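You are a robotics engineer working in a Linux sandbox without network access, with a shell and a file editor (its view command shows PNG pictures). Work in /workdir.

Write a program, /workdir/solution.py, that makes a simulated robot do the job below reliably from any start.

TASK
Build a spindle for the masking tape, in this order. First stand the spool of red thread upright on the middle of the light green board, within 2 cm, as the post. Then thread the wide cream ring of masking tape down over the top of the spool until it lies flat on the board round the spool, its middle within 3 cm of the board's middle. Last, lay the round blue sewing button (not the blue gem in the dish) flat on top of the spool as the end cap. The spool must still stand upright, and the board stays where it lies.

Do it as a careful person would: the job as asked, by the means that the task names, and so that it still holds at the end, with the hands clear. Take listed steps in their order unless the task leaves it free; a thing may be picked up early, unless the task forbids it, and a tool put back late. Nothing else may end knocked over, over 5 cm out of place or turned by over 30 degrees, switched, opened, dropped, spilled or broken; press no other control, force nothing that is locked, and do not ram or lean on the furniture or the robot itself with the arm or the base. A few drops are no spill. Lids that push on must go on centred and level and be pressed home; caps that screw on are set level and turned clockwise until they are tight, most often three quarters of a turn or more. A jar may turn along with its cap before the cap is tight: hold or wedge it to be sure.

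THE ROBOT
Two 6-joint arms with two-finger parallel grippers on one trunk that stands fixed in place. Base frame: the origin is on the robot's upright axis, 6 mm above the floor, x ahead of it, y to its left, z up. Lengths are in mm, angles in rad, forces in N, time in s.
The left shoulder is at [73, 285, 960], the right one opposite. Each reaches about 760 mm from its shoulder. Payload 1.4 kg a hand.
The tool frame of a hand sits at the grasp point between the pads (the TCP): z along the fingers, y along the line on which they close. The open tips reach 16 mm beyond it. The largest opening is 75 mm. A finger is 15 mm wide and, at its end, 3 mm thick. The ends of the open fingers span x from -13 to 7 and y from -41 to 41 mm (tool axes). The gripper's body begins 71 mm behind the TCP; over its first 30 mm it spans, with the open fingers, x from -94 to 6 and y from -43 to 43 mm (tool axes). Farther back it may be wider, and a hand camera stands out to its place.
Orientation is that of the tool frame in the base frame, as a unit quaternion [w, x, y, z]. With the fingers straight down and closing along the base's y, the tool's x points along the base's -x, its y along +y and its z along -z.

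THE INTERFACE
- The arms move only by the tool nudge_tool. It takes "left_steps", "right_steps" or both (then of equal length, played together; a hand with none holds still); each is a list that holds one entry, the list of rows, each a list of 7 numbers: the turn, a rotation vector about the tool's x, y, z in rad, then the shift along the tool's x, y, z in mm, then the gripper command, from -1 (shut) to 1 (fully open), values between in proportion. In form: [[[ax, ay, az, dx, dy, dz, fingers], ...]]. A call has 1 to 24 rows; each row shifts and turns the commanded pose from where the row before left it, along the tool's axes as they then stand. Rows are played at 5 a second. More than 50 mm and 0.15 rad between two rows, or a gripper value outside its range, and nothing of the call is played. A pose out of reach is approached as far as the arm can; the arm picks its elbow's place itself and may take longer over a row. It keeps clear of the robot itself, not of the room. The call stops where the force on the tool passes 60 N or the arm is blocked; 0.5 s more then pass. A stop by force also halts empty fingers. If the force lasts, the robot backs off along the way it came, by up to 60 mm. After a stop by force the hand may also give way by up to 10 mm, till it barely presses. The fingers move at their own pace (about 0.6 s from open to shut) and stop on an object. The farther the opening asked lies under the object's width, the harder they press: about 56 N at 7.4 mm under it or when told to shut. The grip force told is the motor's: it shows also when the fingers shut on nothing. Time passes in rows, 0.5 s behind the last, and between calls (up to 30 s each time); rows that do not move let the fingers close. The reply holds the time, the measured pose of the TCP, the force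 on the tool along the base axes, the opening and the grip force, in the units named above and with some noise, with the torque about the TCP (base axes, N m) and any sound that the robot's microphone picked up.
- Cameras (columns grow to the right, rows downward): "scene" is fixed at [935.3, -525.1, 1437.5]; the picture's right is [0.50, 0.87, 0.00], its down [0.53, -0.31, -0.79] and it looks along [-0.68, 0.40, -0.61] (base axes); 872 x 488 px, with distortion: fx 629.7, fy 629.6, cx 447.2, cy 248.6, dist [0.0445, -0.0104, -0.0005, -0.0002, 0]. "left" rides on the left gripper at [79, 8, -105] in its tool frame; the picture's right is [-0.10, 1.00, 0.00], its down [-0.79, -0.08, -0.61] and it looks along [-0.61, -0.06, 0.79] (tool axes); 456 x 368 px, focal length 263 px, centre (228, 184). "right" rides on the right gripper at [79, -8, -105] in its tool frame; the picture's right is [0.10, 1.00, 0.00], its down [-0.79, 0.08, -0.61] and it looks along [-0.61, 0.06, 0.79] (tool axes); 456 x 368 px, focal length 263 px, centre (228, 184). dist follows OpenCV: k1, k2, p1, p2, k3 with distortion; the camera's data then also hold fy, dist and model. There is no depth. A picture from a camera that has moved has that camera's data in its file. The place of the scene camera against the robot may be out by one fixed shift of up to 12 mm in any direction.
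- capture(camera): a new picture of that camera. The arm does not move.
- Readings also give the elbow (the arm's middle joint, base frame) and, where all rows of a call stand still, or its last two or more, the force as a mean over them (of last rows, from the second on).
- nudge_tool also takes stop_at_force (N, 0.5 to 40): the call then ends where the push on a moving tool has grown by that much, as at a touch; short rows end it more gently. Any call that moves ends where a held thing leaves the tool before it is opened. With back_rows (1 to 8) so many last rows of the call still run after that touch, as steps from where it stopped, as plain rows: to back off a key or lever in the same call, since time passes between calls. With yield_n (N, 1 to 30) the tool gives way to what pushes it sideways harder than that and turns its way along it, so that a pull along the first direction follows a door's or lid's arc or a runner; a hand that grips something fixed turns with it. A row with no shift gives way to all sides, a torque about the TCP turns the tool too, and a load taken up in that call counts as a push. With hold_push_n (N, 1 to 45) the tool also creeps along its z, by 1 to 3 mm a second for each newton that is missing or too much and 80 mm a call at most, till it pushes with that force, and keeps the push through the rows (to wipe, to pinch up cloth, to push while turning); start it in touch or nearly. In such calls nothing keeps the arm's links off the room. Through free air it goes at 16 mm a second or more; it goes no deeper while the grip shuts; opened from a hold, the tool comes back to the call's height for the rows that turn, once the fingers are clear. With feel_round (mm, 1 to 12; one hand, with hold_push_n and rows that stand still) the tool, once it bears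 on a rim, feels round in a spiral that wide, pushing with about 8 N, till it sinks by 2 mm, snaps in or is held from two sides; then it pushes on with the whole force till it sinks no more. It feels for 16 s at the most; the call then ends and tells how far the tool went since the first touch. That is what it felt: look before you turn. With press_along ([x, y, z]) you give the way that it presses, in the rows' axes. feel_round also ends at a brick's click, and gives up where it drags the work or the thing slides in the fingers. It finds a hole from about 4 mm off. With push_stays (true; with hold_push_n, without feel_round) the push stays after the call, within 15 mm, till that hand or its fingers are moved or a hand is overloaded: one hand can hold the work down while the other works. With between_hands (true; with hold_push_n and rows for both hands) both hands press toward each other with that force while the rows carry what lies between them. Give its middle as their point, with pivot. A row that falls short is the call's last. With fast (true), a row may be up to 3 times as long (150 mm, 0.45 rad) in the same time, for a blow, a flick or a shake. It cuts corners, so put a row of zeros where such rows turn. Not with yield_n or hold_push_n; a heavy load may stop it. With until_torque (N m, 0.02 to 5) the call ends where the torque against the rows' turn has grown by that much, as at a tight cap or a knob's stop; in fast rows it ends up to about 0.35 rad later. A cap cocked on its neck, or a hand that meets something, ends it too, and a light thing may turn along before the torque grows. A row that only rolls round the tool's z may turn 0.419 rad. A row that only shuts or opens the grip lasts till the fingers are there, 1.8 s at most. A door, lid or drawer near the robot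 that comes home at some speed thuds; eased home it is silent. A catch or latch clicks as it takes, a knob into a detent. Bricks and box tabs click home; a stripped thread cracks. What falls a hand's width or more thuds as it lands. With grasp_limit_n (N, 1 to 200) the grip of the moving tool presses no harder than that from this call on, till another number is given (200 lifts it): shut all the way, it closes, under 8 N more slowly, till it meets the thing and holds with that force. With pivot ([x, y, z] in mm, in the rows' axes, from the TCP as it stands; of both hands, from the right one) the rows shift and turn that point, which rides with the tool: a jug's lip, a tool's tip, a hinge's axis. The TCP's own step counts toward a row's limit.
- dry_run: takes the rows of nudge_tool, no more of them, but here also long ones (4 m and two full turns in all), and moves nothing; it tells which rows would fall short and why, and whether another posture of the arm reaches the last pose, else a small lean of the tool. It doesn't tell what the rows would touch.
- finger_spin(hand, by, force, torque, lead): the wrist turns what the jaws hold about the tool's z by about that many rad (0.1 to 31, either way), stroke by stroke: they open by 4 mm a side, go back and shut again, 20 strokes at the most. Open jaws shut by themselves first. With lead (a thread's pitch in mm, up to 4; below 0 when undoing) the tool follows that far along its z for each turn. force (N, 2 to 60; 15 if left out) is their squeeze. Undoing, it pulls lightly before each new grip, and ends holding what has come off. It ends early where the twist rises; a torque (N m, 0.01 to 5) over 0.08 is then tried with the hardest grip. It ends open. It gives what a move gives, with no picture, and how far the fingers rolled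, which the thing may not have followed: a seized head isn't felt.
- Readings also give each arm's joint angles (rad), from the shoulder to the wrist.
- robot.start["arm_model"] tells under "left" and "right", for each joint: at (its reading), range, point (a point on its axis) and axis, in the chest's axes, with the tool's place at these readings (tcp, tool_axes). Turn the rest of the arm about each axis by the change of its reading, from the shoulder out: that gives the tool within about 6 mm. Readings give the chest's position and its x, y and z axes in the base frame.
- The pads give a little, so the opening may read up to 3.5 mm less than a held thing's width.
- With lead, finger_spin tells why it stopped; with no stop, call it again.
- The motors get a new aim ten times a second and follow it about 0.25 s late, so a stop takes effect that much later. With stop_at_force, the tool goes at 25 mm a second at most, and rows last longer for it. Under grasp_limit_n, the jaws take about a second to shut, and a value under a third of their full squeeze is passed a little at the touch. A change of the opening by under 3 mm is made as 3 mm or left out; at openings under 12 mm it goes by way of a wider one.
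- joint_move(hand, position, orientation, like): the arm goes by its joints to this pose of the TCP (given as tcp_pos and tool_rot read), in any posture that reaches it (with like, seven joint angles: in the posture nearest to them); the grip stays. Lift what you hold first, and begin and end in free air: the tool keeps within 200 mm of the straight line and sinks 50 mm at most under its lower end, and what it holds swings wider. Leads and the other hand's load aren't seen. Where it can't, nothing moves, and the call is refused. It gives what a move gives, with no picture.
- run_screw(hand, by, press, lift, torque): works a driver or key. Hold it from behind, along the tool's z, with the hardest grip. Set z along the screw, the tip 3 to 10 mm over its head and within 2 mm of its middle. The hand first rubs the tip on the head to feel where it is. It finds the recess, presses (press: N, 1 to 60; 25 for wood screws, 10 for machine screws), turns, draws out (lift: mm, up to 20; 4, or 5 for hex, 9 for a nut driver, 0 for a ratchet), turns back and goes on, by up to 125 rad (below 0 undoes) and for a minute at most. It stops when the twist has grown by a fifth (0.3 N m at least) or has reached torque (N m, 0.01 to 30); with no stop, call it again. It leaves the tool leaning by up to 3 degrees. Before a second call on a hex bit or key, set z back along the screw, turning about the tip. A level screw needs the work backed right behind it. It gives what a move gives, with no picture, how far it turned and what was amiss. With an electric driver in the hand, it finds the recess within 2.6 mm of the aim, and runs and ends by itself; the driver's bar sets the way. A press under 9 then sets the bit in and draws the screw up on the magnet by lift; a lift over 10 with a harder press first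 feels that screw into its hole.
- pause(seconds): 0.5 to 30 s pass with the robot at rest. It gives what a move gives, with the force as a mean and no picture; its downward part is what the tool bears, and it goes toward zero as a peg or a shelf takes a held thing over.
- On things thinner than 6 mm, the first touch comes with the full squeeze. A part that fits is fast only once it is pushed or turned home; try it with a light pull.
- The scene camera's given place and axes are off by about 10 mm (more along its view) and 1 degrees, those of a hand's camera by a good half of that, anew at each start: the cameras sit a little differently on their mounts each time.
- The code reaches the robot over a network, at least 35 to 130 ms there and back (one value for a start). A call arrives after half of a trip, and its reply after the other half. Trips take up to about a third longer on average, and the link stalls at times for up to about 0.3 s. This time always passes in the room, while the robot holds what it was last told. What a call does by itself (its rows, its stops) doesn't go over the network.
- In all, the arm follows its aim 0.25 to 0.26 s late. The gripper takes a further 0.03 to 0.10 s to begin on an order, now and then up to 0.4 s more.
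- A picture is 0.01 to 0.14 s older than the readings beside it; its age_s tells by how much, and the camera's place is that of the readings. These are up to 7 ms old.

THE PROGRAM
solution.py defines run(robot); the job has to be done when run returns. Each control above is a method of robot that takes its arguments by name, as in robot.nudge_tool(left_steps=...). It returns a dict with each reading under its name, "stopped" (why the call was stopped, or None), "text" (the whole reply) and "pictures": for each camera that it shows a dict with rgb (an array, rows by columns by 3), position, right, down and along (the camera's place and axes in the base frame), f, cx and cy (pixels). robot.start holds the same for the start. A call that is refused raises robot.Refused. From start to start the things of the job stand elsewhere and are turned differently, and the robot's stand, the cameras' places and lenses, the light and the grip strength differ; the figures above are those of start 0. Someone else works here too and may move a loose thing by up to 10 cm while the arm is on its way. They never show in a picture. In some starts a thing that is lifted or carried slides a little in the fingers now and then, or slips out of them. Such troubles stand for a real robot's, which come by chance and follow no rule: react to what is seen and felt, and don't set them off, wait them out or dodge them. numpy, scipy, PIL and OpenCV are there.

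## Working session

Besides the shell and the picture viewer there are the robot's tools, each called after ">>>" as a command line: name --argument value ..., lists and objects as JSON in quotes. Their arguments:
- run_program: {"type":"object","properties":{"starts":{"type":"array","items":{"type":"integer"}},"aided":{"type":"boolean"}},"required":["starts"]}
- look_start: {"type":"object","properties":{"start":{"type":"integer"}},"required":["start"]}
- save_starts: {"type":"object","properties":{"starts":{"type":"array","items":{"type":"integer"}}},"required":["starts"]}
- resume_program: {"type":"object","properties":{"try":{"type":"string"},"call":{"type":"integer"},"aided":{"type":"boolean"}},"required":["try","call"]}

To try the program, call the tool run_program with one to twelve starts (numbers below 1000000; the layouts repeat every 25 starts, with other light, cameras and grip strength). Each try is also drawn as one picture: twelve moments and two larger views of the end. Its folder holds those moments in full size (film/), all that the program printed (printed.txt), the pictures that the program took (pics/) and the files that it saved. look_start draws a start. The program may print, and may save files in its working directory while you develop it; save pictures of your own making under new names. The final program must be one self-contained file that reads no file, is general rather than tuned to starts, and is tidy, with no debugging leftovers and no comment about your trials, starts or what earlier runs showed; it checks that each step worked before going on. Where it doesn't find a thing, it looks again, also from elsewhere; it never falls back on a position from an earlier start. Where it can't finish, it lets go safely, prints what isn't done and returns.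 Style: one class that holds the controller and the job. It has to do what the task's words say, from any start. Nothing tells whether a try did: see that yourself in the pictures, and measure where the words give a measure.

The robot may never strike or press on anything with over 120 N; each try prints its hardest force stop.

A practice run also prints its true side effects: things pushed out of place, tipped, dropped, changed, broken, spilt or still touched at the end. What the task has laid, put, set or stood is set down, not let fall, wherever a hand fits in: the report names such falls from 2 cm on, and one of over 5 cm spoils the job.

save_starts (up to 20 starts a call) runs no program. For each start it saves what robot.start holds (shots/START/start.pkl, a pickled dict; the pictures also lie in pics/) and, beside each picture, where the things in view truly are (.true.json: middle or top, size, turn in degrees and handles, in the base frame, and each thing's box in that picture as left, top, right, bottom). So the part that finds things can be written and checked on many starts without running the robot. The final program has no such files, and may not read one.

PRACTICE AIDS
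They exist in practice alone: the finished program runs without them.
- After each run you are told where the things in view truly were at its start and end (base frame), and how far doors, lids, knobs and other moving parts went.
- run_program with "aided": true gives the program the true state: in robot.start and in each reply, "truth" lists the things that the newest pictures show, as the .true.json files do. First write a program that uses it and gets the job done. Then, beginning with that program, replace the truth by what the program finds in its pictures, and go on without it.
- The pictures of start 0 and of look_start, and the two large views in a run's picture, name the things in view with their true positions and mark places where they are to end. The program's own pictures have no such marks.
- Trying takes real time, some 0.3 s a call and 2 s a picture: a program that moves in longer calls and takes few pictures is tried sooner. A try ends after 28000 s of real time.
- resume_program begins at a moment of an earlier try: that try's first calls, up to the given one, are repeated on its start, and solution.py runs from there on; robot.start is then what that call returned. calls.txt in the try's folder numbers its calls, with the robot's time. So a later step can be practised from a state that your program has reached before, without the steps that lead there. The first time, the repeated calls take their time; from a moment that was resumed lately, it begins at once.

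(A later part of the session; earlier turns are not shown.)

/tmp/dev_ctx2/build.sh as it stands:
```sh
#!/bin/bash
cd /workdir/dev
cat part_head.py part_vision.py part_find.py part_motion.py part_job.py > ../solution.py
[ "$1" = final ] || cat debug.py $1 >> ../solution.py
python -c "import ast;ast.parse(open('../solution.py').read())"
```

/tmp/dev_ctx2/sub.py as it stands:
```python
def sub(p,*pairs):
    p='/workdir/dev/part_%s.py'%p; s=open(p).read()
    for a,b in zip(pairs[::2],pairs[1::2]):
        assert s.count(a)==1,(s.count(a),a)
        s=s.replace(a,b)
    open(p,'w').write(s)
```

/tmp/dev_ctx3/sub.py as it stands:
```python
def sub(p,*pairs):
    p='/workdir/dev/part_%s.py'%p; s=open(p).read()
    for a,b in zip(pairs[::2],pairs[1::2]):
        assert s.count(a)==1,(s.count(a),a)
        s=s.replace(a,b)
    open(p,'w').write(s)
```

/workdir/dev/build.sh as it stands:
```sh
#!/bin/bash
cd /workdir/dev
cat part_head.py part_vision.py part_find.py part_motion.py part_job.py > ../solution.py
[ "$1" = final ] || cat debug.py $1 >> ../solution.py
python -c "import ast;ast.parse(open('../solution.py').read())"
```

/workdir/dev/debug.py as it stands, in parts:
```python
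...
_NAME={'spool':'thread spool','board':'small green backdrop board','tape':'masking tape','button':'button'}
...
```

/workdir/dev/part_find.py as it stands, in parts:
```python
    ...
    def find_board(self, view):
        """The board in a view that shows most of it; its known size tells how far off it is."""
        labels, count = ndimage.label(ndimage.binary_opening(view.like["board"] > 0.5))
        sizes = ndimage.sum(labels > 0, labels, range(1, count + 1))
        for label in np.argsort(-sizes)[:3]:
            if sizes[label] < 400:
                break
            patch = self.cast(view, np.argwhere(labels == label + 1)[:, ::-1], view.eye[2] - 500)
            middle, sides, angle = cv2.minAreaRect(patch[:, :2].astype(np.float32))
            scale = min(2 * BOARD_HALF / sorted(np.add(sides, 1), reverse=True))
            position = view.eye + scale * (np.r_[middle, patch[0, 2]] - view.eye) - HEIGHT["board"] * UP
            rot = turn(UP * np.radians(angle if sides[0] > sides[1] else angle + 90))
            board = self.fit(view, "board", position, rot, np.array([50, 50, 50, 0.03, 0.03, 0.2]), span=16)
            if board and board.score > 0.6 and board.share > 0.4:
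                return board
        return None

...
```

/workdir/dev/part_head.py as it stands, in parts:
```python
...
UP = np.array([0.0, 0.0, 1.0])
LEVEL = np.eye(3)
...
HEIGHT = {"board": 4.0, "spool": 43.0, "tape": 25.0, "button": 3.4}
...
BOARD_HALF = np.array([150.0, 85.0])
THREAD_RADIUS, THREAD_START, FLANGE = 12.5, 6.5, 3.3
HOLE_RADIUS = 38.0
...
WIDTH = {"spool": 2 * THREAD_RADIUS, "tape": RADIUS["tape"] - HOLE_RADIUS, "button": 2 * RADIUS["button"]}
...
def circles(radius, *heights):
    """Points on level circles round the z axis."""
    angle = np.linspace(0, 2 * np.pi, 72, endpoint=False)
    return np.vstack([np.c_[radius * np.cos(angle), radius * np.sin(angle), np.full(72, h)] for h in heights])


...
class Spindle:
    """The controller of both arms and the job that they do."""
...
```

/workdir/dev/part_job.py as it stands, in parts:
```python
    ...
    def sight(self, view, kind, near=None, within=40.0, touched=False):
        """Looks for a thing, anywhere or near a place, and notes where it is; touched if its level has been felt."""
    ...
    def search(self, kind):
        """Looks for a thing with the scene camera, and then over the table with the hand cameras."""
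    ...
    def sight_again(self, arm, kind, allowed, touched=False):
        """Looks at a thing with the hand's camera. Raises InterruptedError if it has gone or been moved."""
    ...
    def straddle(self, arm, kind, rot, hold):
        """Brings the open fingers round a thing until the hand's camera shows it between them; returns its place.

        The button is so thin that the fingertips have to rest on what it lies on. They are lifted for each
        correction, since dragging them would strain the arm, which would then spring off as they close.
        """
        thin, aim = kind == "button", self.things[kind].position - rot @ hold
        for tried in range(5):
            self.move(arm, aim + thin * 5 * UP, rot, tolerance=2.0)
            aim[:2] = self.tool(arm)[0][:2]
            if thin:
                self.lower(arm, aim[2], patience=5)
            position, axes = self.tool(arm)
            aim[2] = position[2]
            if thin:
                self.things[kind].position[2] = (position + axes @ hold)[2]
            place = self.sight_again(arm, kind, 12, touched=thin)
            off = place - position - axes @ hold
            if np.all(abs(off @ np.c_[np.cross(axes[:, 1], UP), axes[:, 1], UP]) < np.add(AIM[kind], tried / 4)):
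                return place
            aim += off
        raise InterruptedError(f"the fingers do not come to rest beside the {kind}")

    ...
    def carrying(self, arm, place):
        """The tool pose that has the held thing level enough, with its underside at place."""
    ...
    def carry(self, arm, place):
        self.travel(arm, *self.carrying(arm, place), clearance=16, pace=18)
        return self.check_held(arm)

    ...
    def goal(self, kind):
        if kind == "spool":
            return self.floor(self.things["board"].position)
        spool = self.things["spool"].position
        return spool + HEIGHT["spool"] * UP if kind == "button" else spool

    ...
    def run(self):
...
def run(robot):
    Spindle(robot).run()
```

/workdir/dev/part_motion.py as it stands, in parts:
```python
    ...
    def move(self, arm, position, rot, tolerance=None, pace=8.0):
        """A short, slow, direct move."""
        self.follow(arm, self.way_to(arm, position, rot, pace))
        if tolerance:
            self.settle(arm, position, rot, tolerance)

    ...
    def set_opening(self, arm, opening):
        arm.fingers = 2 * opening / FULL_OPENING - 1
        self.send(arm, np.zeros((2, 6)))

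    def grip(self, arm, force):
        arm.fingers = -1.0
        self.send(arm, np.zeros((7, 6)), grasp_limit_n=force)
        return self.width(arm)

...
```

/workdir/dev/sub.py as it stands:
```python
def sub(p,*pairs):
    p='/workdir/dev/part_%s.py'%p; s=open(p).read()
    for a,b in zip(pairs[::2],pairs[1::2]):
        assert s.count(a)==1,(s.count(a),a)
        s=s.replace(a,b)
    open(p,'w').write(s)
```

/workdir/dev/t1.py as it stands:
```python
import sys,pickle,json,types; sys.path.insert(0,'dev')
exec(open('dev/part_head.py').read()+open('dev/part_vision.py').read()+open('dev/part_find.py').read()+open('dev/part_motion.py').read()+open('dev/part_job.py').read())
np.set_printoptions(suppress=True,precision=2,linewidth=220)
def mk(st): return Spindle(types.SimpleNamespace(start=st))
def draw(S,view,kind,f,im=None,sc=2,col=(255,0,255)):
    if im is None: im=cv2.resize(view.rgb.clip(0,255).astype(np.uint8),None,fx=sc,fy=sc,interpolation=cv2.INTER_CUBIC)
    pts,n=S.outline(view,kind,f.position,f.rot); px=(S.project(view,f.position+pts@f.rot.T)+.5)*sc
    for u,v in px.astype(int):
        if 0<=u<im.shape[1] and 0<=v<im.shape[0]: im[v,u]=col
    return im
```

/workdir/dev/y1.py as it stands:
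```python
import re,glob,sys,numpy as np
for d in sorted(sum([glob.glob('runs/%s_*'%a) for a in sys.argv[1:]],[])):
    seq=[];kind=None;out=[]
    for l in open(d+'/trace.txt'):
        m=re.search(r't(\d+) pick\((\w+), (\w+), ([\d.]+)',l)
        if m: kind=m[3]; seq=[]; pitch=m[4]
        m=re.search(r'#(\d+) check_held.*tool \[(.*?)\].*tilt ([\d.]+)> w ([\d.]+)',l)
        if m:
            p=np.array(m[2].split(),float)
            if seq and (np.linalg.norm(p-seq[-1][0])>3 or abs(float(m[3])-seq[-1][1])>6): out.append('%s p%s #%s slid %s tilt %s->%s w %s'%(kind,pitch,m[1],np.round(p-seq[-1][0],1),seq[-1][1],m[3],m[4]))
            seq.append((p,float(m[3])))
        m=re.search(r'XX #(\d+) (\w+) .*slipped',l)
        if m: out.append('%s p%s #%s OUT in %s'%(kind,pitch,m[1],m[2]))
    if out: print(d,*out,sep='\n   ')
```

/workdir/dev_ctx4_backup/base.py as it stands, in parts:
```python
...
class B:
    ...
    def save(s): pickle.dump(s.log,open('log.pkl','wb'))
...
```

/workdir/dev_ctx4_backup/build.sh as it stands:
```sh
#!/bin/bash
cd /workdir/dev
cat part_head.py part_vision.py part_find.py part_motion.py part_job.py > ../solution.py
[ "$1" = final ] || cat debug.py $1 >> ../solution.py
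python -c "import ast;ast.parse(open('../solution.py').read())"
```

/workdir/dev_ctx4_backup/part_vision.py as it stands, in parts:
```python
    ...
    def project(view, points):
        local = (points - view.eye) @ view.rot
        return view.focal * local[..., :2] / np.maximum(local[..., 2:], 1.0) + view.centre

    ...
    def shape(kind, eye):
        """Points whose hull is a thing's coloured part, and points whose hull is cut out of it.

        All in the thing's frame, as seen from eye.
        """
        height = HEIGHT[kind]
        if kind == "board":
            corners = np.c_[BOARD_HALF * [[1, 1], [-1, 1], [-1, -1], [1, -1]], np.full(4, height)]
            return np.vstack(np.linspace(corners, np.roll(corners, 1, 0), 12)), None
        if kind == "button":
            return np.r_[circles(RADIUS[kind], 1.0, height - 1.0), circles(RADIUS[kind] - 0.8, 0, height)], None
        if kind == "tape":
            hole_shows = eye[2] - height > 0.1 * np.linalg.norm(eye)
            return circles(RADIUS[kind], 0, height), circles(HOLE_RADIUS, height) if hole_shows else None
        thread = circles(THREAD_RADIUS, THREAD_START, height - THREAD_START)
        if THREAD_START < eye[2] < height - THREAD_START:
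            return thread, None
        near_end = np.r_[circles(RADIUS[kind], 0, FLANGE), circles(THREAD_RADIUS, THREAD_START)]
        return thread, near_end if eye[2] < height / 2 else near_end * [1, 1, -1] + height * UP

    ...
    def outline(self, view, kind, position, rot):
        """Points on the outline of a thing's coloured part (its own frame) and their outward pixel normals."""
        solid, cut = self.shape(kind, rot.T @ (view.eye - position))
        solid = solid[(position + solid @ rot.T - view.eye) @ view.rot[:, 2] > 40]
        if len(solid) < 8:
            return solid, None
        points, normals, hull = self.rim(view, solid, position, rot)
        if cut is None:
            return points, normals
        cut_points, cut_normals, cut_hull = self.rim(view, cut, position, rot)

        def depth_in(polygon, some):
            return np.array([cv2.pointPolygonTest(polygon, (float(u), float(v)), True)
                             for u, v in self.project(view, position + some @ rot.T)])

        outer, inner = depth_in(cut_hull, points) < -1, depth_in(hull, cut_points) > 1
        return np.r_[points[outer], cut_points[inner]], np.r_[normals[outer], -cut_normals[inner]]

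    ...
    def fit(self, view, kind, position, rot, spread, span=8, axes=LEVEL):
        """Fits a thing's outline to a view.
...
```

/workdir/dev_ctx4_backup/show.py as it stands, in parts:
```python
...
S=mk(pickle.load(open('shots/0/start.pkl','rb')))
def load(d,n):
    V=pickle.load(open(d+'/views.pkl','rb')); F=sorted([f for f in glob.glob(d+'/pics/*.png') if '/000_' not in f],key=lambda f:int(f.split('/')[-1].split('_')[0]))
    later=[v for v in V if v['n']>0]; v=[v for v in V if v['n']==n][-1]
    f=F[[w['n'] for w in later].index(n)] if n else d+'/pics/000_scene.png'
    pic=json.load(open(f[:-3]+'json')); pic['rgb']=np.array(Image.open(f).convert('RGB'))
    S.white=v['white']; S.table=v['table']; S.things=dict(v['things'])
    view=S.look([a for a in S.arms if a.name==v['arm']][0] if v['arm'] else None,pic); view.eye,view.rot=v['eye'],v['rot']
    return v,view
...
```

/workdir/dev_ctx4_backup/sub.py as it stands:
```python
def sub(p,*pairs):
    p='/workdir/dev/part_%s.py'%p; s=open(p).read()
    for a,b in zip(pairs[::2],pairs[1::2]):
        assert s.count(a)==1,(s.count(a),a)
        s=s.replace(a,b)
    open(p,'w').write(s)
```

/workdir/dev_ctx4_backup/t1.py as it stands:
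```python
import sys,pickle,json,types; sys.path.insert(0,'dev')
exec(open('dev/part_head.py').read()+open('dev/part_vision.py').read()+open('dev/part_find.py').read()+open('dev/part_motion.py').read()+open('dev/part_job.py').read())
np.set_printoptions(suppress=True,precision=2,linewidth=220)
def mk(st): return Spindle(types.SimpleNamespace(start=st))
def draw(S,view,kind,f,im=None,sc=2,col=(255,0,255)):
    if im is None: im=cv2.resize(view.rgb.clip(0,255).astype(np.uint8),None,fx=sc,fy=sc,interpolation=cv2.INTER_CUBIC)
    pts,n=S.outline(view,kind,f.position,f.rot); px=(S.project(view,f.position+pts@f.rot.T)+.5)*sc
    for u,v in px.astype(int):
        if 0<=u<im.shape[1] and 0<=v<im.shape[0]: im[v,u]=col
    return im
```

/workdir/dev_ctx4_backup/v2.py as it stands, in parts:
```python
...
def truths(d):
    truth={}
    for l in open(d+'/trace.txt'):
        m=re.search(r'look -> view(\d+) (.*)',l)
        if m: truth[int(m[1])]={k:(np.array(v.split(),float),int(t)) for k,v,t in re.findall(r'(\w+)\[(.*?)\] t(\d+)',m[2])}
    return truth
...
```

```bash
cd /workdir && python dev/y1.py 017; cut -c1-200 runs/017_start54/trace.txt | sed 's/ tape\[.*//' | grep -v "settle\|travel\|move(" | head -120; grep -h -B1 "true_up" runs/017_*/trace.txt | grep "fit board" | awk '{print $NF}' | sort | head -30 | tr '\n' ' '
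```

```text
runs/017_start53
   spool p0.63 #27 slid [-3.5  0.1  3.5] tilt 2.7->6.1 w 26.4
   spool p0.63 #29 slid [ 2.5  0.  -2.3] tilt 6.1->2.3 w 26.4
runs/017_start54
   spool p0.84 #40 slid [-3.1  0.3  3.7] tilt 1.9->6.3 w 26.4
   spool p0.84 #42 slid [ 2.2 -0.2 -3.3] tilt 6.3->4.3 w 26.4
   spool p0.84 #86 slid [ 2.6 -0.2 -3.7] tilt 6.0->4.0 w 26.4
   spool p0.87 #116 slid [-4.7  0.7  4.9] tilt 3.3->9.0 w 26.4
runs/017_start60
   button p0.10 #139 slid [-0.8  0.6  0.3] tilt 7.4->0.7 w 20.7
   button p0.10 #145 slid [-1.  -0.6 -0.2] tilt 1.5->11.1 w 20.7
runs/017_start81
   spool p0.91 #28 slid [-2.6  1.1  7.7] tilt 3.2->7.6 w 26.8
#0 t0 take_stock()
  #0 t0 free_hands()
  #0 t0 survey()
    #1 look -> view1 spool[255.0 -132.0 -0.5] t0
    #1 fit board -> <[449.0 53.6 795.8] tilt 0.7 s0.99/0.99> 
    #1 sight(view1, spool) -> <[700.3 -74.1 795.8] tilt 0.0 s0.84/0.84> 
    #1 sight(view1, tape) -> <[529.1 -308.9 797.3] tilt 0.0 s0.80/0.79> 
    #1 sight(view1, button) -> <[380.0 387.8 795.8] tilt 0.0 s1.00/1.00> 
#1 t0 transfer(spool)
  #1 plan(spool, [700.3 -74.1 795.8], [449.0 53.6 799.8]) -> (right, 0.91, -1.00) 
  #1 t0 calibrate(right)
    #1 t0 survey()
      #2 look -> view2 spool[704.0 -78.4 795.3] t0
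      #2 fit board -> <[449.0 53.5 795.9] tilt 0.7 s0.98/0.98> 
    #6 look -> view6 spool[704.0 -78.4 795.3] t0
    #6 fit board -> <[461.4 81.0 789.8] tilt 5.5 s0.97/0.93> 
    #6 solve_errors -> [-0.6, 1.6, -2.8, 6.4, 0.1, -4.3, 0.0, -0.1, 0.0, 15.0, 5.3, 20.0, 5.8, -1.6, -2.1] misfit 3.2 n 1 tips 1 
    #8 look -> view8 spool[704.0 -78.4 795.3] t0
    #8 fit board -> <[455.6 51.5 796.5] tilt 0.6 s0.99/0.72> 
    #8 solve_errors -> [3.3, 2.5, -5.0, 9.1, 0.6, -0.5, -0.3, -0.1, 0.0, 36.3, -11.7, 14.9, 8.5, -0.9, -0.3] misfit 10.0 n 2 tips 2 
    #10 look -> view10 spool[704.0 -78.4 795.3] t0
    #10 fit board -> <[450.3 54.8 799.4] tilt 0.6 s0.95/0.93> 
    #10 solve_errors -> [3.3, 1.8, -4.9, 8.2, 0.1, -0.6, 0.7, 1.2, -0.3, 36.9, -14.5, 18.9, 8.3, 0.1, -0.5] misfit 8.4 n 3 tips 3 
    #12 look -> view12 spool[704.0 -78.4 795.3] t0
    #12 fit board -> <[451.7 58.6 794.8] tilt 0.9 s0.84/0.82> 
    #12 solve_errors -> [1.9, 1.9, -3.6, 6.1, 0.4, -1.8, 0.9, 1.9, -0.6, 24.3, -8.7, 26.8, 8.0, -1.4, -0.5] misfit 10.1 n 4 tips 4 
    #14 look -> view14 spool[704.0 -78.4 795.3] t0
    #14 fit board -> <[448.8 53.8 792.9] tilt 0.3 s0.93/0.71> 
    #14 solve_errors -> [1.8, 1.3, -4.0, 6.7, 0.4, -1.8, 0.9, 2.2, -0.6, 25.1, -7.4, 23.5, 7.8, -1.5, -0.6] misfit 10.0 n 5 tips 5 
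  #14 t17 inspect(right, ())
#14 t17 transfer(spool)
  #14 plan(spool, [700.3 -74.1 795.8], [449.0 53.6 799.8]) -> (right, 0.84, -1.00) 
  #14 t17 pick(right, spool, 0.84, -1.00)
    #17 look -> view17 spool[704.0 -78.4 795.3] t0
    #17 sight(view17, spool, [700.3 -74.1 795.8], 140, False) -> <[698.9 -75.0 791.4] tilt 0.0 s0.91/0.91> 
    #19 look -> view19 spool[704.0 -78.4 795.3] t0
    #19 sight(view19, spool, [698.9 -75.0 791.4], 140, False) -> <[697.2 -73.6 785.2] tilt 0.0 s0.93/0.93> 
    #22 look -> view22 spool[704.0 -78.4 795.3] t0
    #22 sight(view22, spool, [697.2 -73.6 785.2], 140, False) -> <[711.9 -64.5 782.3] tilt 0.0 s0.90/0.81> 
    XX #22 pick InterruptedError('the spool is not where it was')
#22 t28 take_stock()
  #22 t28 free_hands()
  #24 t31 survey()
    #25 look -> view25 spool[704.0 -78.4 795.3] t0
    #25 fit board -> <[157.1 326.1 338.3] tilt 0.8 s0.87/0.43> 
    #25 sight(view25, spool) -> <[700.4 -74.2 795.8] tilt 0.0 s0.84/0.84> 
    #25 sight(view25, tape) -> <[529.4 -309.0 797.4] tilt 0.0 s0.78/0.77> 
    #25 sight(view25, button) -> <[380.1 387.8 795.8] tilt 0.0 s1.00/1.00> 
#25 t31 transfer(spool)
  #25 plan(spool, [700.4 -74.2 795.8], [454.9 -12.9 799.8]) -> (right, 0.84, -1.00) 
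  #25 t31 pick(right, spool, 0.84, -1.00)
    #28 look -> view28 spool[704.0 -78.4 795.3] t0
    #28 sight(view28, spool, [700.4 -74.2 795.8], 140, False) -> <[698.1 -70.4 790.6] tilt 0.0 s0.90/0.90> 
    #30 look -> view30 spool[704.0 -78.4 795.3] t0
    #30 sight(view30, spool, [698.1 -70.4 790.6], 140, False) -> <[698.0 -69.3 786.0] tilt 0.0 s0.94/0.94> 
    #33 look -> view33 spool[704.0 -78.4 795.3] t0
    #33 sight(view33, spool, [698.0 -69.3 786.0], 140, False) -> <[707.8 -64.3 782.9] tilt 0.0 s1.00/0.92> 
    #35 look -> view35 spool[704.0 -78.4 795.3] t0
      #35 fit spool -> <[712.4 -62.3 792.7] tilt 0.0 s0.38/0.38> 
    #35 sight(view35, spool, [707.8 -64.3 782.9], 140, False) -> <[706.4 -64.9 784.4] tilt 0.0 s0.87/0.86> 
    #36 grip(right, 22.00) -> 26.40 
      #38 look -> view38 spool[702.0 -79.4 825.3] t1
      #38 fit spool -> <[706.2 -66.4 816.7] tilt 1.9 s0.93/0.74> 
    #38 check_held(right) -> view38 tool [19.8 0.5 20.9] world <[706.2 -66.4 816.7] tilt 1.9> w 26.4
  #38 t46 stand_spool(right)
      #40 look -> view40 spool[452.0 -18.4 838.3] t0
      #40 fit spool -> <[456.4 -9.5 835.4] tilt 6.3 s0.98/0.45> 
    #40 check_held(right) -> view40 tool [16.7 0.8 24.6] world <[456.4 -9.5 835.4] tilt 6.3> w 26.4
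      #40 fit board -> <[446.0 12.0 808.8] tilt 5.7 s0.69/0.23> 
    #40 true_up(view40) -> False 
    XX #40 stand_spool InterruptedError('the board is not where it was')
#40 t52 take_stock()
  #40 t52 free_hands()
    #40 t52 put_aside(right, [706.4 -64.9 784.4])
        #42 look -> view42 spool[695.0 -76.4 827.3] t1
        #42 fit spool -> <[699.4 -66.8 817.4] tilt 4.3 s0.90/0.63> 
      #42 check_held(right) -> view42 tool [18.9 0.6 21.3] world <[699.4 -66.8 817.4] tilt 4.3> w 26.4
        #44 look -> view44 spool[699.0 -76.4 802.3] t1
        #44 fit spool -> <[703.7 -65.5 792.9] tilt 4.1 s0.89/0.66> 
      #44 check_held(right) -> view44 tool [19.3 0.6 20.8] world <[703.7 -65.5 792.9] tilt 4.1> w 26.4
      #49 lower(right, 812.66) -> None calls 5 at [708.2 -64.5 816.3] F [-11.2, -3.6, 0.1] lag [-0.001 0.002 0.005 -0.008 -0.001 0.000]
  #51 t67 survey()
    #52 look -> view52 spool[708.0 -73.4 795.3] t0
    #52 fit board -> <[37.4 436.3 149.0] tilt 0.1 s0.78/0.39> 
    #52 fit board -> <[-181.0 860.4 -481.3] tilt 0.9 s0.52/0.22> 
    #55 look -> view55 spool[708.0 -73.4 795.3] t0
    #55 fit board -> <[449.1 53.7 795.8] tilt 0.7 s0.99/0.99> 
    #55 sight(view55, spool) -> <[704.2 -70.0 795.8] tilt 0.0 s0.82/0.82> 
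    #55 sight(view55, tape) -> <[529.2 -309.1 797.3] tilt 0.0 s0.80/0.80> 
    #55 sight(view55, button) -> <[380.1 387.8 795.8] tilt 0.0 s1.00/1.00> 
#55 t74 transfer(spool)
  #55 plan(spool, [704.2 -70.0 795.8], [449.1 53.7 799.8]) -> (right, 0.84, -1.00) 
  #55 t74 pick(right, spool, 0.84, -1.00)
    #58 look -> view58 spool[708.0 -73.4 795.3] t0
    #58 sight(view58, spool, [704.2 -70.0 795.8], 140, False) -> <[700.2 -67.3 789.9] tilt 0.0 s0.90/0.90> 
    #60 look -> view60 spool[708.0 -73.4 795.3] t0
    #60 sight(view60, spool, [700.2 -67.3 789.9], 140, False) -> <[700.4 -65.6 785.6] tilt 0.0 s0.94/0.94> 
    #63 look -> view63 spool[708.0 -73.4 795.3] t0
      #63 fit spool -> <[716.4 -58.4 792.4] tilt 0.0 s0.36/0.36> 
    #63 sight(view63, spool, [700.4 -65.6 785.6], 140, False) -> <[716.0 -58.5 783.1] tilt 0.0 s0.96/0.96> 
    XX #63 pick InterruptedError('the spool is not where it was')
#63 t86 take_stock()
  #63 t86 free_hands()
  #65 t89 survey()
    #66 look -> view66 spool[708.0 -73.4 795.3] t0
    #66 fit board -> <[278.5 214.6 530.8] tilt 2.0 s0.94/0.43> 
    #66 sight(view66, spool) -> <[704.2 -70.1 795.8] tilt 0.0 s0.82/0.82> 
    #66 sight(view66, tape) -> <[529.3 -309.0 797.4] tilt 0.0 s0.79/0.77> 
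    #66 sight(view66, button) -> <[380.1 387.8 795.8] tilt 0.0 s1.00/1.00> 
#66 t89 transfer(spool)
  #66 plan(spool, [704.2 -70.1 795.8], [452.1 9.7 799.8]) -> (right, 0.84, -1.00) 
  #66 t89 pick(right, spool, 0.84, -1.00)
    #69 look -> view69 spool[708.0 -73.4 795.3] t0
    #69 sight(view69, spool, [704.2 -70.1 795.8], 140, False) -> <[701.0 -68.0 790.1] tilt 0.0 s0.89/0.89> 
    #71 look -> view71 spool[708.0 -73.4 795.3] t0
    #71 sight(view71, spool, [701.0 -68.0 790.1], 140, False) -> <[702.1 -65.3 784.6] tilt 0.0 s0.94/0.94> 
    #74 look -> view74 spool[708.0 -73.4 795.3] t0
      #74 fit spool -> <[715.9 -57.7 792.8] tilt 0.0 s0.37/0.37> 
    #74 sight(view74, spool, [702.1 -65.3 784.6], 140, False) -> <[708.5 -61.1 784.4] tilt 0.0 s0.85/0.85> 
    #76 look -> view76 spool[708.0 -73.4 795.3] t0
s0.27/0.06> s0.54/0.12> s0.57/0.16> s0.58/0.14> s0.58/0.16> s0.59/0.19> s0.62/0.16> s0.66/0.20> s0.68/0.14> s0.69/0.23> s0.71/0.20> s0.73/0.22> s0.75/0.17> s0.76/0.15> s0.77/0.18> s0.78/0.13> s0.78/0.19> s0.78/0.52> s0.80/0.15> s0.81/0.18> s0.81/0.25> s0.85/0.26> s0.85/0.59> s0.86/0.23> s0.87/0.19> s0.87/0.23> s0.87/0.45> s0.88/0.19> s0.88/0.48> s0.88/0.53> 
```

```bash
cd /workdir && sed -n 8,22p runs/017_start54/moves.txt; grep -n "#1[6-9] \|#2[0-3] " runs/017_start54/trace.txt | cut -c1-170; python - <<'EOF'
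import pickle,numpy as np
np.set_printoptions(suppress=True,precision=3,linewidth=200)
V=pickle.load(open('/workdir/runs/017_start54/views.pkl','rb'))
for v in V:
    if v['arm'] and v['n']<80: print(v['n'],v['joints'],v['tool'][0])
EOF
grep -h "^    #1 fit board\|^#1 fit board" runs/01[3467]_*/trace.txt | awk '{print $NF}' | sort | head -8 | tr '\n' ' '; python dev/show.py 3 runs/017_start54 17 19 22 25 33 35
```

```text
15 t18.3 right 2 g0.65 [416.2, 48.8, 901.1] w 61.9 ff 0.0 F [-4.1, -2.2, -0.2]
16 t22.1 right 16 g0.65 [605.0, -108.5, 903.1] w 61.9 ff 0.0 F [5.0, 2.4, -0.6]
18 t24.3 right 7 g0.65 [656.7, -90.6, 860.7] w 61.9 ff 0.1 F [-6.9, -2.5, 1.1]
20 t25.8 right 4 g0.65 [667.1, -84.4, 847.4] w 61.9 ff 0.0 F [-10.4, -4.4, 1.3]
21 t27.6 right 6 g0.65 [689.5, -79.1, 822.9] w 61.9 ff 0.0 F [-7.3, -2.9, 1.4]
23 t28.8 right 2 g0.65 [689.5, -79.1, 823.0] w 61.9 ff 0.1 F [-7.2, -1.8, 0.1]
24 t31.0 right 8 g0.65 [655.1, -90.6, 910.7] w 61.9 ff 0.0 F [6.3, 2.2, -0.2]
26 t32.5 right 2 g0.65 [655.2, -90.6, 910.7] w 61.9 ff 0.0 F [7.4, 1.6, 0.6]
27 t33.7 right 3 g0.65 [604.7, -107.3, 909.1] w 61.9 ff 0.1 F [9.5, 2.7, 0.3]
29 t36.1 right 8 g0.65 [656.4, -85.6, 862.5] w 61.9 ff 0.0 F [-5.8, -2.9, 0.1]
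31 t37.6 right 4 g0.65 [667.0, -80.8, 847.4] w 61.9 ff 0.0 F [-6.6, -3.0, 0.6]
32 t39.4 right 6 g0.65 [691.5, -73.5, 823.4] w 61.9 ff 0.1 F [-12.6, -4.8, 1.6]
34 t40.8 right 3 g0.65 [702.9, -68.7, 821.2] w 61.9 ff 0.0 F [-12.3, -3.7, 1.4]
36 t44.7 right 7 g-1.00 [703.8, -68.9, 821.7] w 26.4 ff 18.8 F [-0.4, 0.5, 0.7]
37 t46.5 right 6 g-1.00 [703.2, -70.3, 853.8] w 26.4 ff 18.8 F [1.9, 0.3, -2.5]
40:    #16 travel(right, [612.0 -105.3 907.1], R(p48.0), clearance=10, pace=30) -> None calls 1 err [0.7 -1.6 -5.0]
41:    #17 look -> view17 spool[704.0 -78.4 795.3] t0 tape[528.0 -313.4 795.3] t0 button[383.0 386.6 796.1] t0
42:    #17 sight(view17, spool, [700.3 -74.1 795.8], 140, False) -> <[698.9 -75.0 791.4] tilt 0.0 s0.91/0.91> 
43:    #18 travel(right, [659.6 -88.8 855.9], R(p48.0), clearance=10, pace=12) -> None calls 1 err [2.030 0.545 -0.589]
44:    #19 look -> view19 spool[704.0 -78.4 795.3] t0 tape[528.0 -313.4 795.3] t0 button[383.0 386.6 796.1] t0
45:    #19 sight(view19, spool, [698.9 -75.0 791.4], 140, False) -> <[697.2 -73.6 785.2] tilt 0.0 s0.93/0.93> 
46:      #20 settle(right, [671.9 -82.5 842.3], R(p48.0), 4) -> None calls 0 err [-0.900 0.940 -0.070]
47:    #20 move(right, [671.9 -82.5 842.3], R(p48.0), tolerance=4) -> None calls 1 err [-0.900 0.940 -0.070]
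48:      #21 settle(right, [693.0 -75.1 816.3], R(p48.0), 2.00) -> None calls 0 err [-1.204 -0.275 0.415]
49:    #21 move(right, [693.0 -75.1 816.3], R(p48.0), tolerance=2.00) -> None calls 1 err [-1.204 -0.275 0.415]
50:    #22 look -> view22 spool[704.0 -78.4 795.3] t0 tape[528.0 -313.4 795.3] t0 button[383.0 386.6 796.1] t0
51:    #22 sight(view22, spool, [697.2 -73.6 785.2], 140, False) -> <[711.9 -64.5 782.3] tilt 0.0 s0.90/0.81> 
52:    XX #22 pick InterruptedError('the spool is not where it was')
53:#22 t28 take_stock()
54:  #22 t28 free_hands()
6 [0.759 0.278 1.41  1.11  1.574 0.021] [ 337.228  -36.701 1003.958]
8 [ 0.745  0.911  0.602  1.435  1.518 -0.426] [424.431   3.235 971.437]
10 [0.969 0.316 1.562 0.857 1.817 0.705] [317.523  24.365 976.384]
12 [0.806 0.18  1.962 0.384 1.634 0.124] [358.715 -16.989 930.101]
14 [0.766 0.942 0.752 1.208 1.573 0.089] [418.217  35.023 917.272]
17 [ 0.34   0.625  1.571 -0.002  1.595  0.051] [ 612.762 -106.934  902.036]
19 [0.335 0.894 1.286 0.005 1.578 0.049] [661.68  -88.278 855.277]
22 [0.339 1.115 1.009 0.066 1.587 0.054] [691.768 -75.334 816.666]
28 [0.342 0.618 1.557 0.023 1.592 0.056] [ 611.817 -105.32   907.461]
30 [0.344 0.892 1.283 0.    1.583 0.051] [661.829 -83.054 858.293]
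33 [0.346 1.133 0.974 0.08  1.585 0.049] [693.528 -69.626 816.695]
35 [0.346 1.208 0.834 0.145 1.587 0.052] [703.966 -65.71  813.593]
38 [0.344 1.173 0.77  0.253 1.592 0.058] [704.465 -67.551 845.425]
40 [ 0.658  0.393  2.14  -0.337  1.614  0.079] [451.079 -14.283 864.325]
42 [0.344 1.115 0.887 0.19  1.576 0.042] [696.894 -68.428 845.723]
44 [0.344 1.185 0.846 0.162 1.581 0.051] [701.795 -66.968 821.198]
58 [0.344 0.634 1.532 0.024 1.59  0.059] [ 616.484 -101.772  907.999]
60 [0.346 0.899 1.279 0.005 1.588 0.052] [661.025 -82.888 854.958]
63 [0.347 1.155 0.934 0.098 1.587 0.049] [696.608 -68.058 815.551]
69 [0.346 0.641 1.517 0.035 1.588 0.056] [617.436 -99.954 908.25 ]
71 [ 0.347  0.911  1.267 -0.007  1.588  0.056] [664.553 -80.633 854.069]
74 [0.349 1.162 0.925 0.093 1.588 0.047] [698.194 -66.285 815.282]
76 [0.349 1.206 0.836 0.138 1.588 0.047] [704.453 -63.786 815.088]
79 [0.351 1.157 0.775 0.253 1.592 0.054] [703.732 -63.026 853.673]
s0.92/0.92> s0.93/0.93> s0.94/0.91> s0.94/0.91> s0.94/0.94> s0.95/0.85> s0.95/0.94> s0.95/0.95> 
```

View /tmp/m.png

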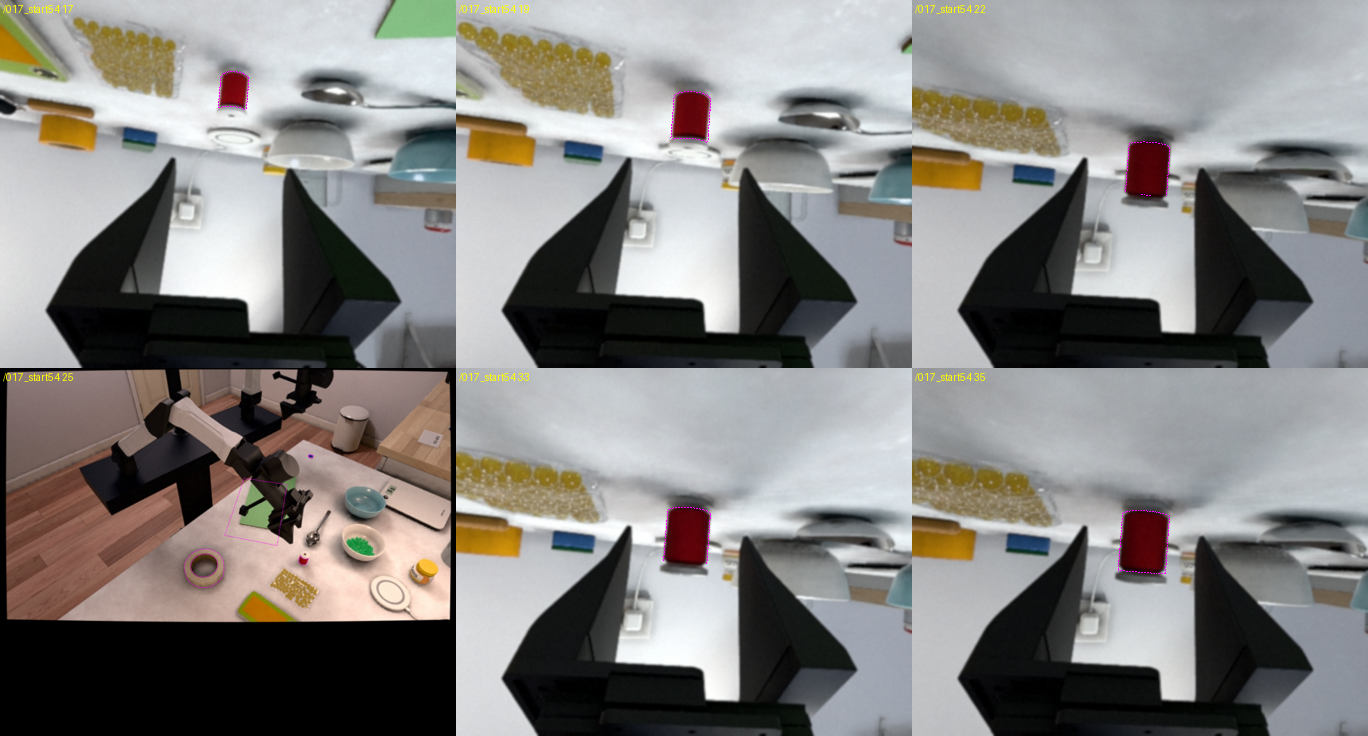

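```bash
cd /workdir && cat > dev/y3.py <<'EOF'
__n=__name__; __name__="x"; exec(open("/workdir/dev/v2.py").read()); __name__=__n
tiles=[]
for a in sys.argv[1:]:
    d,n=a.split(':'); n=int(n); k='spool'; v,view=load('runs/'+d,n)
    fs=[f for kk,f in v.get('fits',[]) if kk==k and f]; f=max(fs,key=lambda f:f.share)
    f=S.fit(view,k,f.position,f.rot,np.array([30,30,10,.03,.03,.03]))
    print(a,'eye',f.rot.T@(view.eye-f.position),f.position,f.score)
    c=S.project(view,f.position+UP*HEIGHT[k]/2); r=56; sc=4; c=np.clip(c.astype(int),r,np.array(view.rgb.shape[1::-1])-r)
    im=cv2.resize((255*(view.rgb/255).clip(0,1)**.7).astype(np.uint8),None,fx=sc,fy=sc,interpolation=cv2.INTER_CUBIC); draw(S,view,k,f,im,sc,(255,255,0))
    for u,w in ((S.project(view,f.position+circles(14,0,43)@f.rot.T)+.5)*sc).astype(int): im[w,u]=(0,255,255)
    tiles.append(im[(c[1]-r)*sc:(c[1]+r)*sc,(c[0]-44)*sc:(c[0]+44)*sc][::-1,::-1])
while len(tiles)%4: tiles.append(tiles[0]*0)
Image.fromarray(np.vstack([np.hstack(tiles[i:i+4]) for i in range(0,len(tiles),4)])).save('/tmp/m.png')
EOF
python dev/y3.py 017_start54:{19,22,33,35,38,40,44,63}
```

```text
017_start54:19 eye [-166.81  -71.03   70.02] [700.15 -72.01 783.49] 0.9333333333333333
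017_start54:22 eye [-140.99  -62.56   37.72] [706.64 -66.53 783.33] 0.8936170212765957
017_start54:33 eye [-142.43  -62.85   44.64] [712.25 -61.94 782.28] 0.826530612244898
017_start54:35 eye [-127.61  -55.58   34.22] [706.06 -64.72 784.37] 0.8571428571428571
017_start54:38 eye [-126.01  -54.82   41.88] [706.62 -66.13 816.78] 0.900990099009901
017_start54:40 eye [-129.74  -57.02   51.88] [458.72  -7.56 835.03] 1.0
017_start54:44 eye [-125.48  -52.69   44.61] [703.65 -65.57 792.9 ] 0.8910891089108911
017_start54:63 eye [-136.77  -61.44   35.65] [708.   -61.75 784.48] 0.8372093023255814
```

View /tmp/m.png

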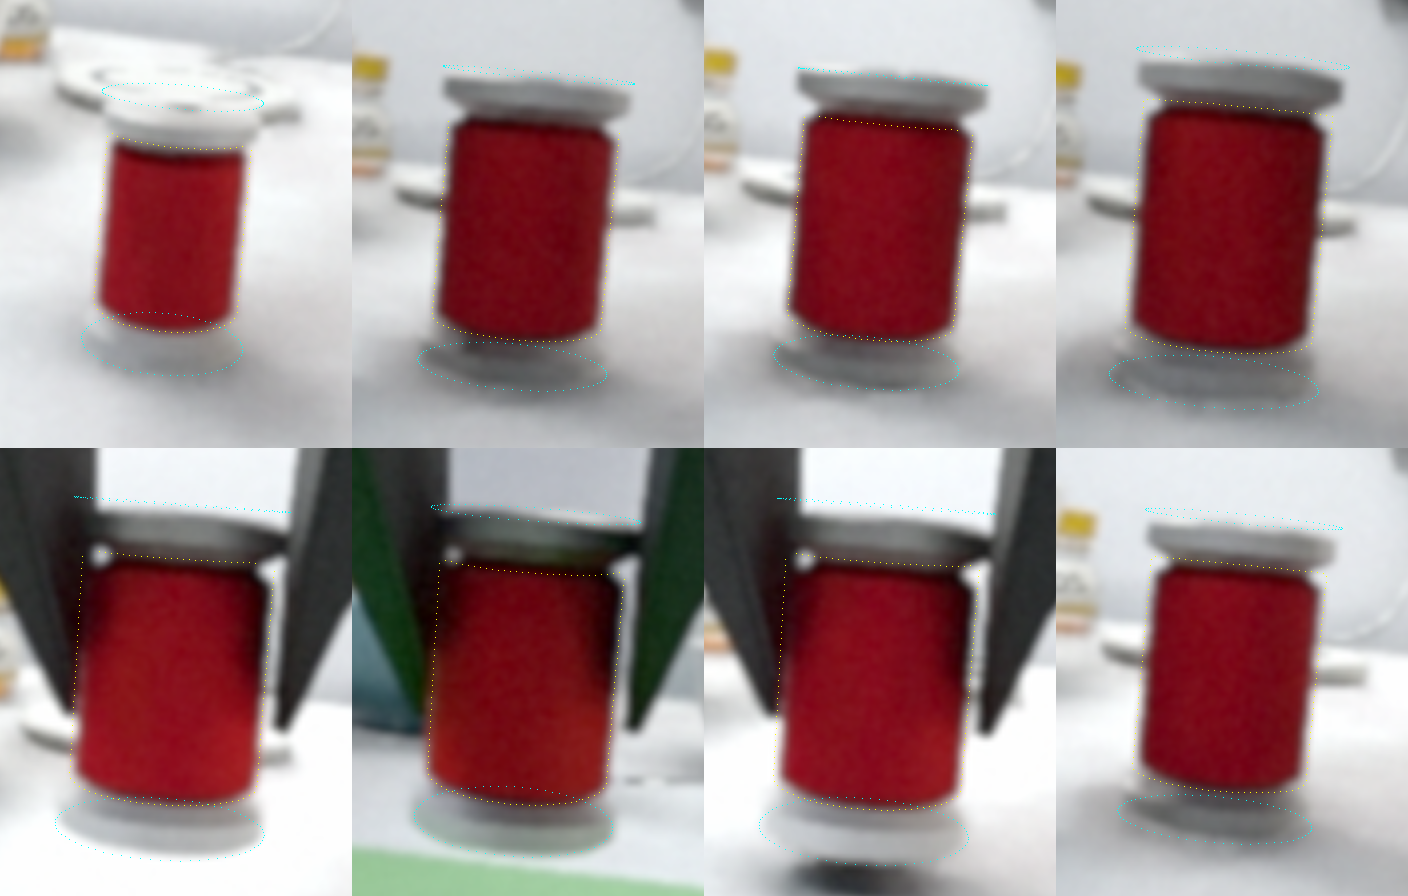

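```bash
cd /workdir && cat > /tmp/e.py <<'EOF'
exec(open('/workdir/dev/sub.py').read())
sub('head',"THREAD_RADIUS, THREAD_START, FLANGE = 12.5, 6.5, 3.3","THREAD_RADIUS, THREAD_START, THREAD_BEVEL, FLANGE = 12.5, 6.5, 1.3, 3.3")
sub('vision',
'''        thread = circles(THREAD_RADIUS, THREAD_START, height - THREAD_START)
''','''        neck, shoulder = THREAD_RADIUS - THREAD_BEVEL, THREAD_START + THREAD_BEVEL
        thread = np.r_[circles(neck, THREAD_START, height - THREAD_START),
                       circles(THREAD_RADIUS, shoulder, height - shoulder)]
''',"circles(THREAD_RADIUS, THREAD_START)]","circles(neck, THREAD_START)]",
"depth_in(hull, cut_points) > 1","depth_in(hull, cut_points) > INNER")
sub('find',"board.score > 0.6 and board.share > 0.4","board.share > 0.72")
sub('job',"self.sight_again(arm, kind, 12, touched=thin)","self.sight_again(arm, kind, 20, touched=thin)")
EOF
python /tmp/e.py; cat > dev/y4.py <<'EOF'
# spool shape parameters: consistency of held fits and error of placed fits
__n=__name__; __name__="x"; exec(open("/workdir/dev/v2.py").read()); __name__=__n
from multiprocessing import Pool
INNER=1
H=[];P=[]
for d in sorted(glob.glob('runs/01[67]_*')):
    T=truths(d); V=pickle.load(open(d+'/views.pkl','rb')); grp=[]
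    for v in V:
        if v['n']>170: break
        if v['arm'] and v['held'] and v['held'].kind=='spool': grp.append(load(d,v['n']))
        elif grp: H.append(grp); grp=[]
        ks=[k for k,f in v.get('fits',[])]
        if v['arm'] and 'board' in ks and 'spool' in ks and '016_start61' not in d and '017_start54' not in d:
            vv,view=load(d,v['n']); b=v['things']['board']; s=[f for k,f in v['fits'] if k=='board'][0]
            if s and s.share>.3 and 'spool' in T[v['n']]:
                R=b.rot@s.rot.T; view.eye=b.position+R@(view.eye-s.position); view.rot=R@view.rot
                P.append((view,T[v['n']]['spool'][0]+[0,0,.5]))
def ev(par):
    global THREAD_RADIUS,THREAD_START,THREAD_BEVEL,INNER
    THREAD_RADIUS,THREAD_START,THREAD_BEVEL,INNER=par
    sp=[];sc=[]
    for g in H:
        ps=[]
        for v,view in g:
            p,R=v['tool']; h=g[0][0]['held']
            f=S.fit(view,'spool',p+R@h.position,R@h.rot,np.array([8,3,8,.03,.05,.03]),16,R)
            if f: ps.append((f.position-p)@R); sc.append(f.score)
        sp.append(np.linalg.norm(np.std(ps,0)))
    E=[];s2=[]
    for view,t in P:
        f=S.fit(view,'spool',t,LEVEL,np.array([30,30,30,0,0,0]))
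        if f and f.score>.7: u=(t-view.eye); E.append(100*(f.position-t)@u/(u@u)); s2.append(f.score)
    return '%s held spread mean %.2f max %.2f score %.3f | range err %% %.2f +- %.2f score %.3f n %d'%(par,np.mean(sp),max(sp),np.mean(sc),np.median(E),np.std(E),np.mean(s2),len(E))
with Pool(4) as p:
    for r in p.imap(ev,[(12.5,6.5,0,1),(12.5,6.5,0,-.2)]+[(r,s,b,-.2) for r in (12.5,12.8) for s in (5.7,6.1,6.5) for b in (.8,1.4)]): print(r)
EOF
nproc; time python dev/y4.py
```

```text
2Traceback (most recent call last):
  File "/workdir/dev/y4.py", line 35, in <module>
    for r in p.imap(ev,[(12.5,6.5,0,1),(12.5,6.5,0,-.2)]+[(r,s,b,-.2) for r in (12.5,12.8) for s in (5.7,6.1,6.5) for b in (.8,1.4)]): print(r)
             ~~~~~~^^^^^^^^^^^^^^^^^^^^^^^^^^^^^^^^^^^^^^^^^^^^^^^^^^^^^^^^^^^^^^^^^^^^^^^^^^^^^^^^^^^^^^^^^^^^^^^^^^^^^^^^^^^^^^^^^^
    raise value
    put(task)
    ~~~^^^^^^
    self._send_bytes(_ForkingPickler.dumps(obj))
                     ~~~~~~~~~~~~~~~~~~~~~^^^^^
    cls(buf, protocol).dump(obj)
    ~~~~~~~~~~~~~~~~~~~~~~~^^^^^
_pickle.PicklingError: Can't pickle <function ev at 0x7ff2475dd800>: import of module 'x' failed

real	0m6.356s
user	0m5.959s
sys	0m0.505s
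```

```bash
cd /workdir && sed -i 's/^with Pool(4) as p:/if 1:/; s/p.imap(/map(/' dev/y4.py && time python dev/y4.py
```

```text
(12.5, 6.5, 0, 1) held spread mean 1.70 max 5.39 score 0.964 | range err % -0.83 +- 1.67 score 0.880 n 104
(12.5, 6.5, 0, -0.2) held spread mean 1.85 max 5.86 score 0.963 | range err % -0.83 +- 1.68 score 0.854 n 103
(12.5, 5.7, 0.8, -0.2) held spread mean 1.29 max 4.95 score 0.946 | range err % 2.17 +- 1.36 score 0.859 n 102
(12.5, 5.7, 1.4, -0.2) held spread mean 1.34 max 5.27 score 0.950 | range err % 2.27 +- 1.26 score 0.875 n 102
(12.5, 6.1, 0.8, -0.2) held spread mean 1.68 max 5.88 score 0.967 | range err % 0.98 +- 1.25 score 0.865 n 102
(12.5, 6.1, 1.4, -0.2) held spread mean 1.75 max 5.86 score 0.970 | range err % 1.66 +- 1.72 score 0.879 n 103
(12.5, 6.5, 0.8, -0.2) held spread mean 1.89 max 5.98 score 0.968 | range err % 0.31 +- 2.21 score 0.869 n 103
(12.5, 6.5, 1.4, -0.2) held spread mean 1.91 max 6.15 score 0.968 | range err % 1.53 +- 2.52 score 0.884 n 103
(12.8, 5.7, 0.8, -0.2) held spread mean 1.52 max 5.92 score 0.967 | range err % 2.88 +- 1.14 score 0.855 n 102
(12.8, 5.7, 1.4, -0.2) held spread mean 1.73 max 5.90 score 0.972 | range err % 3.42 +- 1.60 score 0.867 n 103
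(12.8, 6.1, 0.8, -0.2) held spread mean 1.90 max 6.12 score 0.970 | range err % 1.96 +- 2.01 score 0.857 n 103
(12.8, 6.1, 1.4, -0.2) held spread mean 1.94 max 6.10 score 0.970 | range err % 3.08 +- 2.26 score 0.873 n 103
(12.8, 6.5, 0.8, -0.2) held spread mean 1.71 max 5.28 score 0.943 | range err % 1.70 +- 2.56 score 0.863 n 102
(12.8, 6.5, 1.4, -0.2) held spread mean 1.61 max 5.31 score 0.949 | range err % 2.83 +- 2.85 score 0.879 n 102
real	0m27.855s
user	0m27.700s
sys	0m0.344s
```

```bash
cd /workdir && cat > dev/y5.py <<'EOF'
__n=__name__; __name__="x"; exec(open("/workdir/dev/v2.py").read()); __name__=__n
G=[]
for d in sorted(glob.glob('runs/01[67]_*')):
    g=[]
    for l in open(d+'/trace.txt'):
        m=re.search(r'sight\(view(\d+), spool, \[(.*?)\], 140',l)
        if m: g.append((load(d,int(m[1])),np.array(m[2].split(),float)))
        elif ('grip(' in l or 'XX' in l) and g:
            if len(g)>=3: G.append((d[-8:],g))
            g=[]
for par in [(12.5,6.5,0,1),(12.5,6.5,0,0),(12.5,6.2,0,0),(12.5,6.2,1,0),(12.5,6.5,1,0),(12.5,6.2,1,-.2)]:
    THREAD_RADIUS,THREAD_START,THREAD_BEVEL,INNER=par; J=[]; sc=[]
    for d,g in G:
        ps=[]
        for (v,view),near in g[1:3]:
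            S.things=dict(v['things']); S.table=v['table']; f=S.sight(view,'spool',near,140); ps.append(f.position); sc.append(f.score)
        u=ps[1]-view.eye; J.append((ps[1]-ps[0])@u/np.linalg.norm(u))
    J=np.array(J); J=J[abs(J)<30]; print(par,'%.1f +- %.1f'%(J.mean(),J.std()),np.sort(J)[[0,1,2,-3,-2,-1]],np.sort(sc)[:4],np.mean(sc))
EOF
python dev/y5.py
```

```text
(12.5, 6.5, 0, 1) 1.3 +- 5.5 [-4.85 -3.5  -3.4  11.41 17.32 17.37] [0.84 0.84 0.84 0.84] 0.9005781896315996
(12.5, 6.5, 0, 0) 0.7 +- 4.1 [-4.85 -3.5  -3.4   7.74  8.07 11.7 ] [0.82 0.82 0.82 0.82] 0.8789440199092953
(12.5, 6.2, 0, 0) 1.1 +- 3.7 [-4.77 -4.03 -3.27  7.64  8.2   9.39] [0.82 0.82 0.82 0.82] 0.8841354470803042
(12.5, 6.2, 1, 0) 1.1 +- 4.7 [-4.86 -4.1  -3.84  9.6  10.34 11.05] [0.82 0.82 0.82 0.83] 0.8950832337936094
(12.5, 6.5, 1, 0) 1.2 +- 5.1 [-5.58 -4.74 -3.89 10.61 11.52 11.85] [0.76 0.81 0.82 0.82] 0.8854073019904118
(12.5, 6.2, 1, -0.2) 1.1 +- 4.7 [-4.86 -4.1  -3.84  9.6  10.34 11.05] [0.82 0.82 0.82 0.83] 0.8924226780215381
```

```bash
cd /workdir && cat > /tmp/e.py <<'EOF'
exec(open('/workdir/dev/sub.py').read())
sub('head',"THREAD_RADIUS, THREAD_START, THREAD_BEVEL, FLANGE = 12.5, 6.5, 1.3, 3.3","THREAD_RADIUS, THREAD_START, FLANGE = 12.5, 6.2, 3.3")
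sub('vision',
'''        neck, shoulder = THREAD_RADIUS - THREAD_BEVEL, THREAD_START + THREAD_BEVEL
        thread = np.r_[circles(neck, THREAD_START, height - THREAD_START),
                       circles(THREAD_RADIUS, shoulder, height - shoulder)]
''','''        thread = circles(THREAD_RADIUS, THREAD_START, height - THREAD_START)
''',"circles(neck, THREAD_START)]","circles(THREAD_RADIUS, THREAD_START)]",
"depth_in(hull, cut_points) > INNER","depth_in(hull, cut_points) > 0")
EOF
python /tmp/e.py; cat > dev/hack6.py <<'EOF'

def HACK(robot):
    S=Spindle(robot)
    b=[t for t in robot.start['truth'] if t['name']==_NAME['board']][0]['centre']
    lay=int(np.argmin([np.hypot(b[0]-x,b[1]-y) for x,y in [(415,-32),(491,-23),(474,-9),(582,36),(450,51),(442,-9),(597,115),(557,-24),(514,-8),(567,23),(460,37),(468,46),(460,-8),(431,89),(551,56)]]))
    kind,off={0:('button',(0,26,16)),1:('button',(-26,0,16)),2:('button',(0,50,14)),3:('button',(5,25,16)),4:('button',(0,78,12)),5:('button',(0,13,16)),
      7:('tape',(0,-30,68)),8:('tape',(0,-45,68)),10:('tape',(0,-60,68)),11:('tape',(0,-20,68)),12:('spool',(0,-80,34)),13:('spool',(0,-150,34))}[lay]
    name={'button':'lay_button','tape':'thread_tape','spool':'stand_spool'}[kind]
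    def bad(arm):
        delattr(S,name)
        S.carry(arm,S.goal(kind)+off); S.move(arm,*S.carrying(arm,S.goal(kind)+off),tolerance=2)
        print('dropping',kind,off); arm.held=None; S.set_opening(arm,WIDTH[kind]+12); S.grip(arm,10)
        raise InterruptedError('hack drop')
    setattr(S,name,bad)
    S.run()
EOF
dev/build.sh hack6.py
```

```text
(no output)
```

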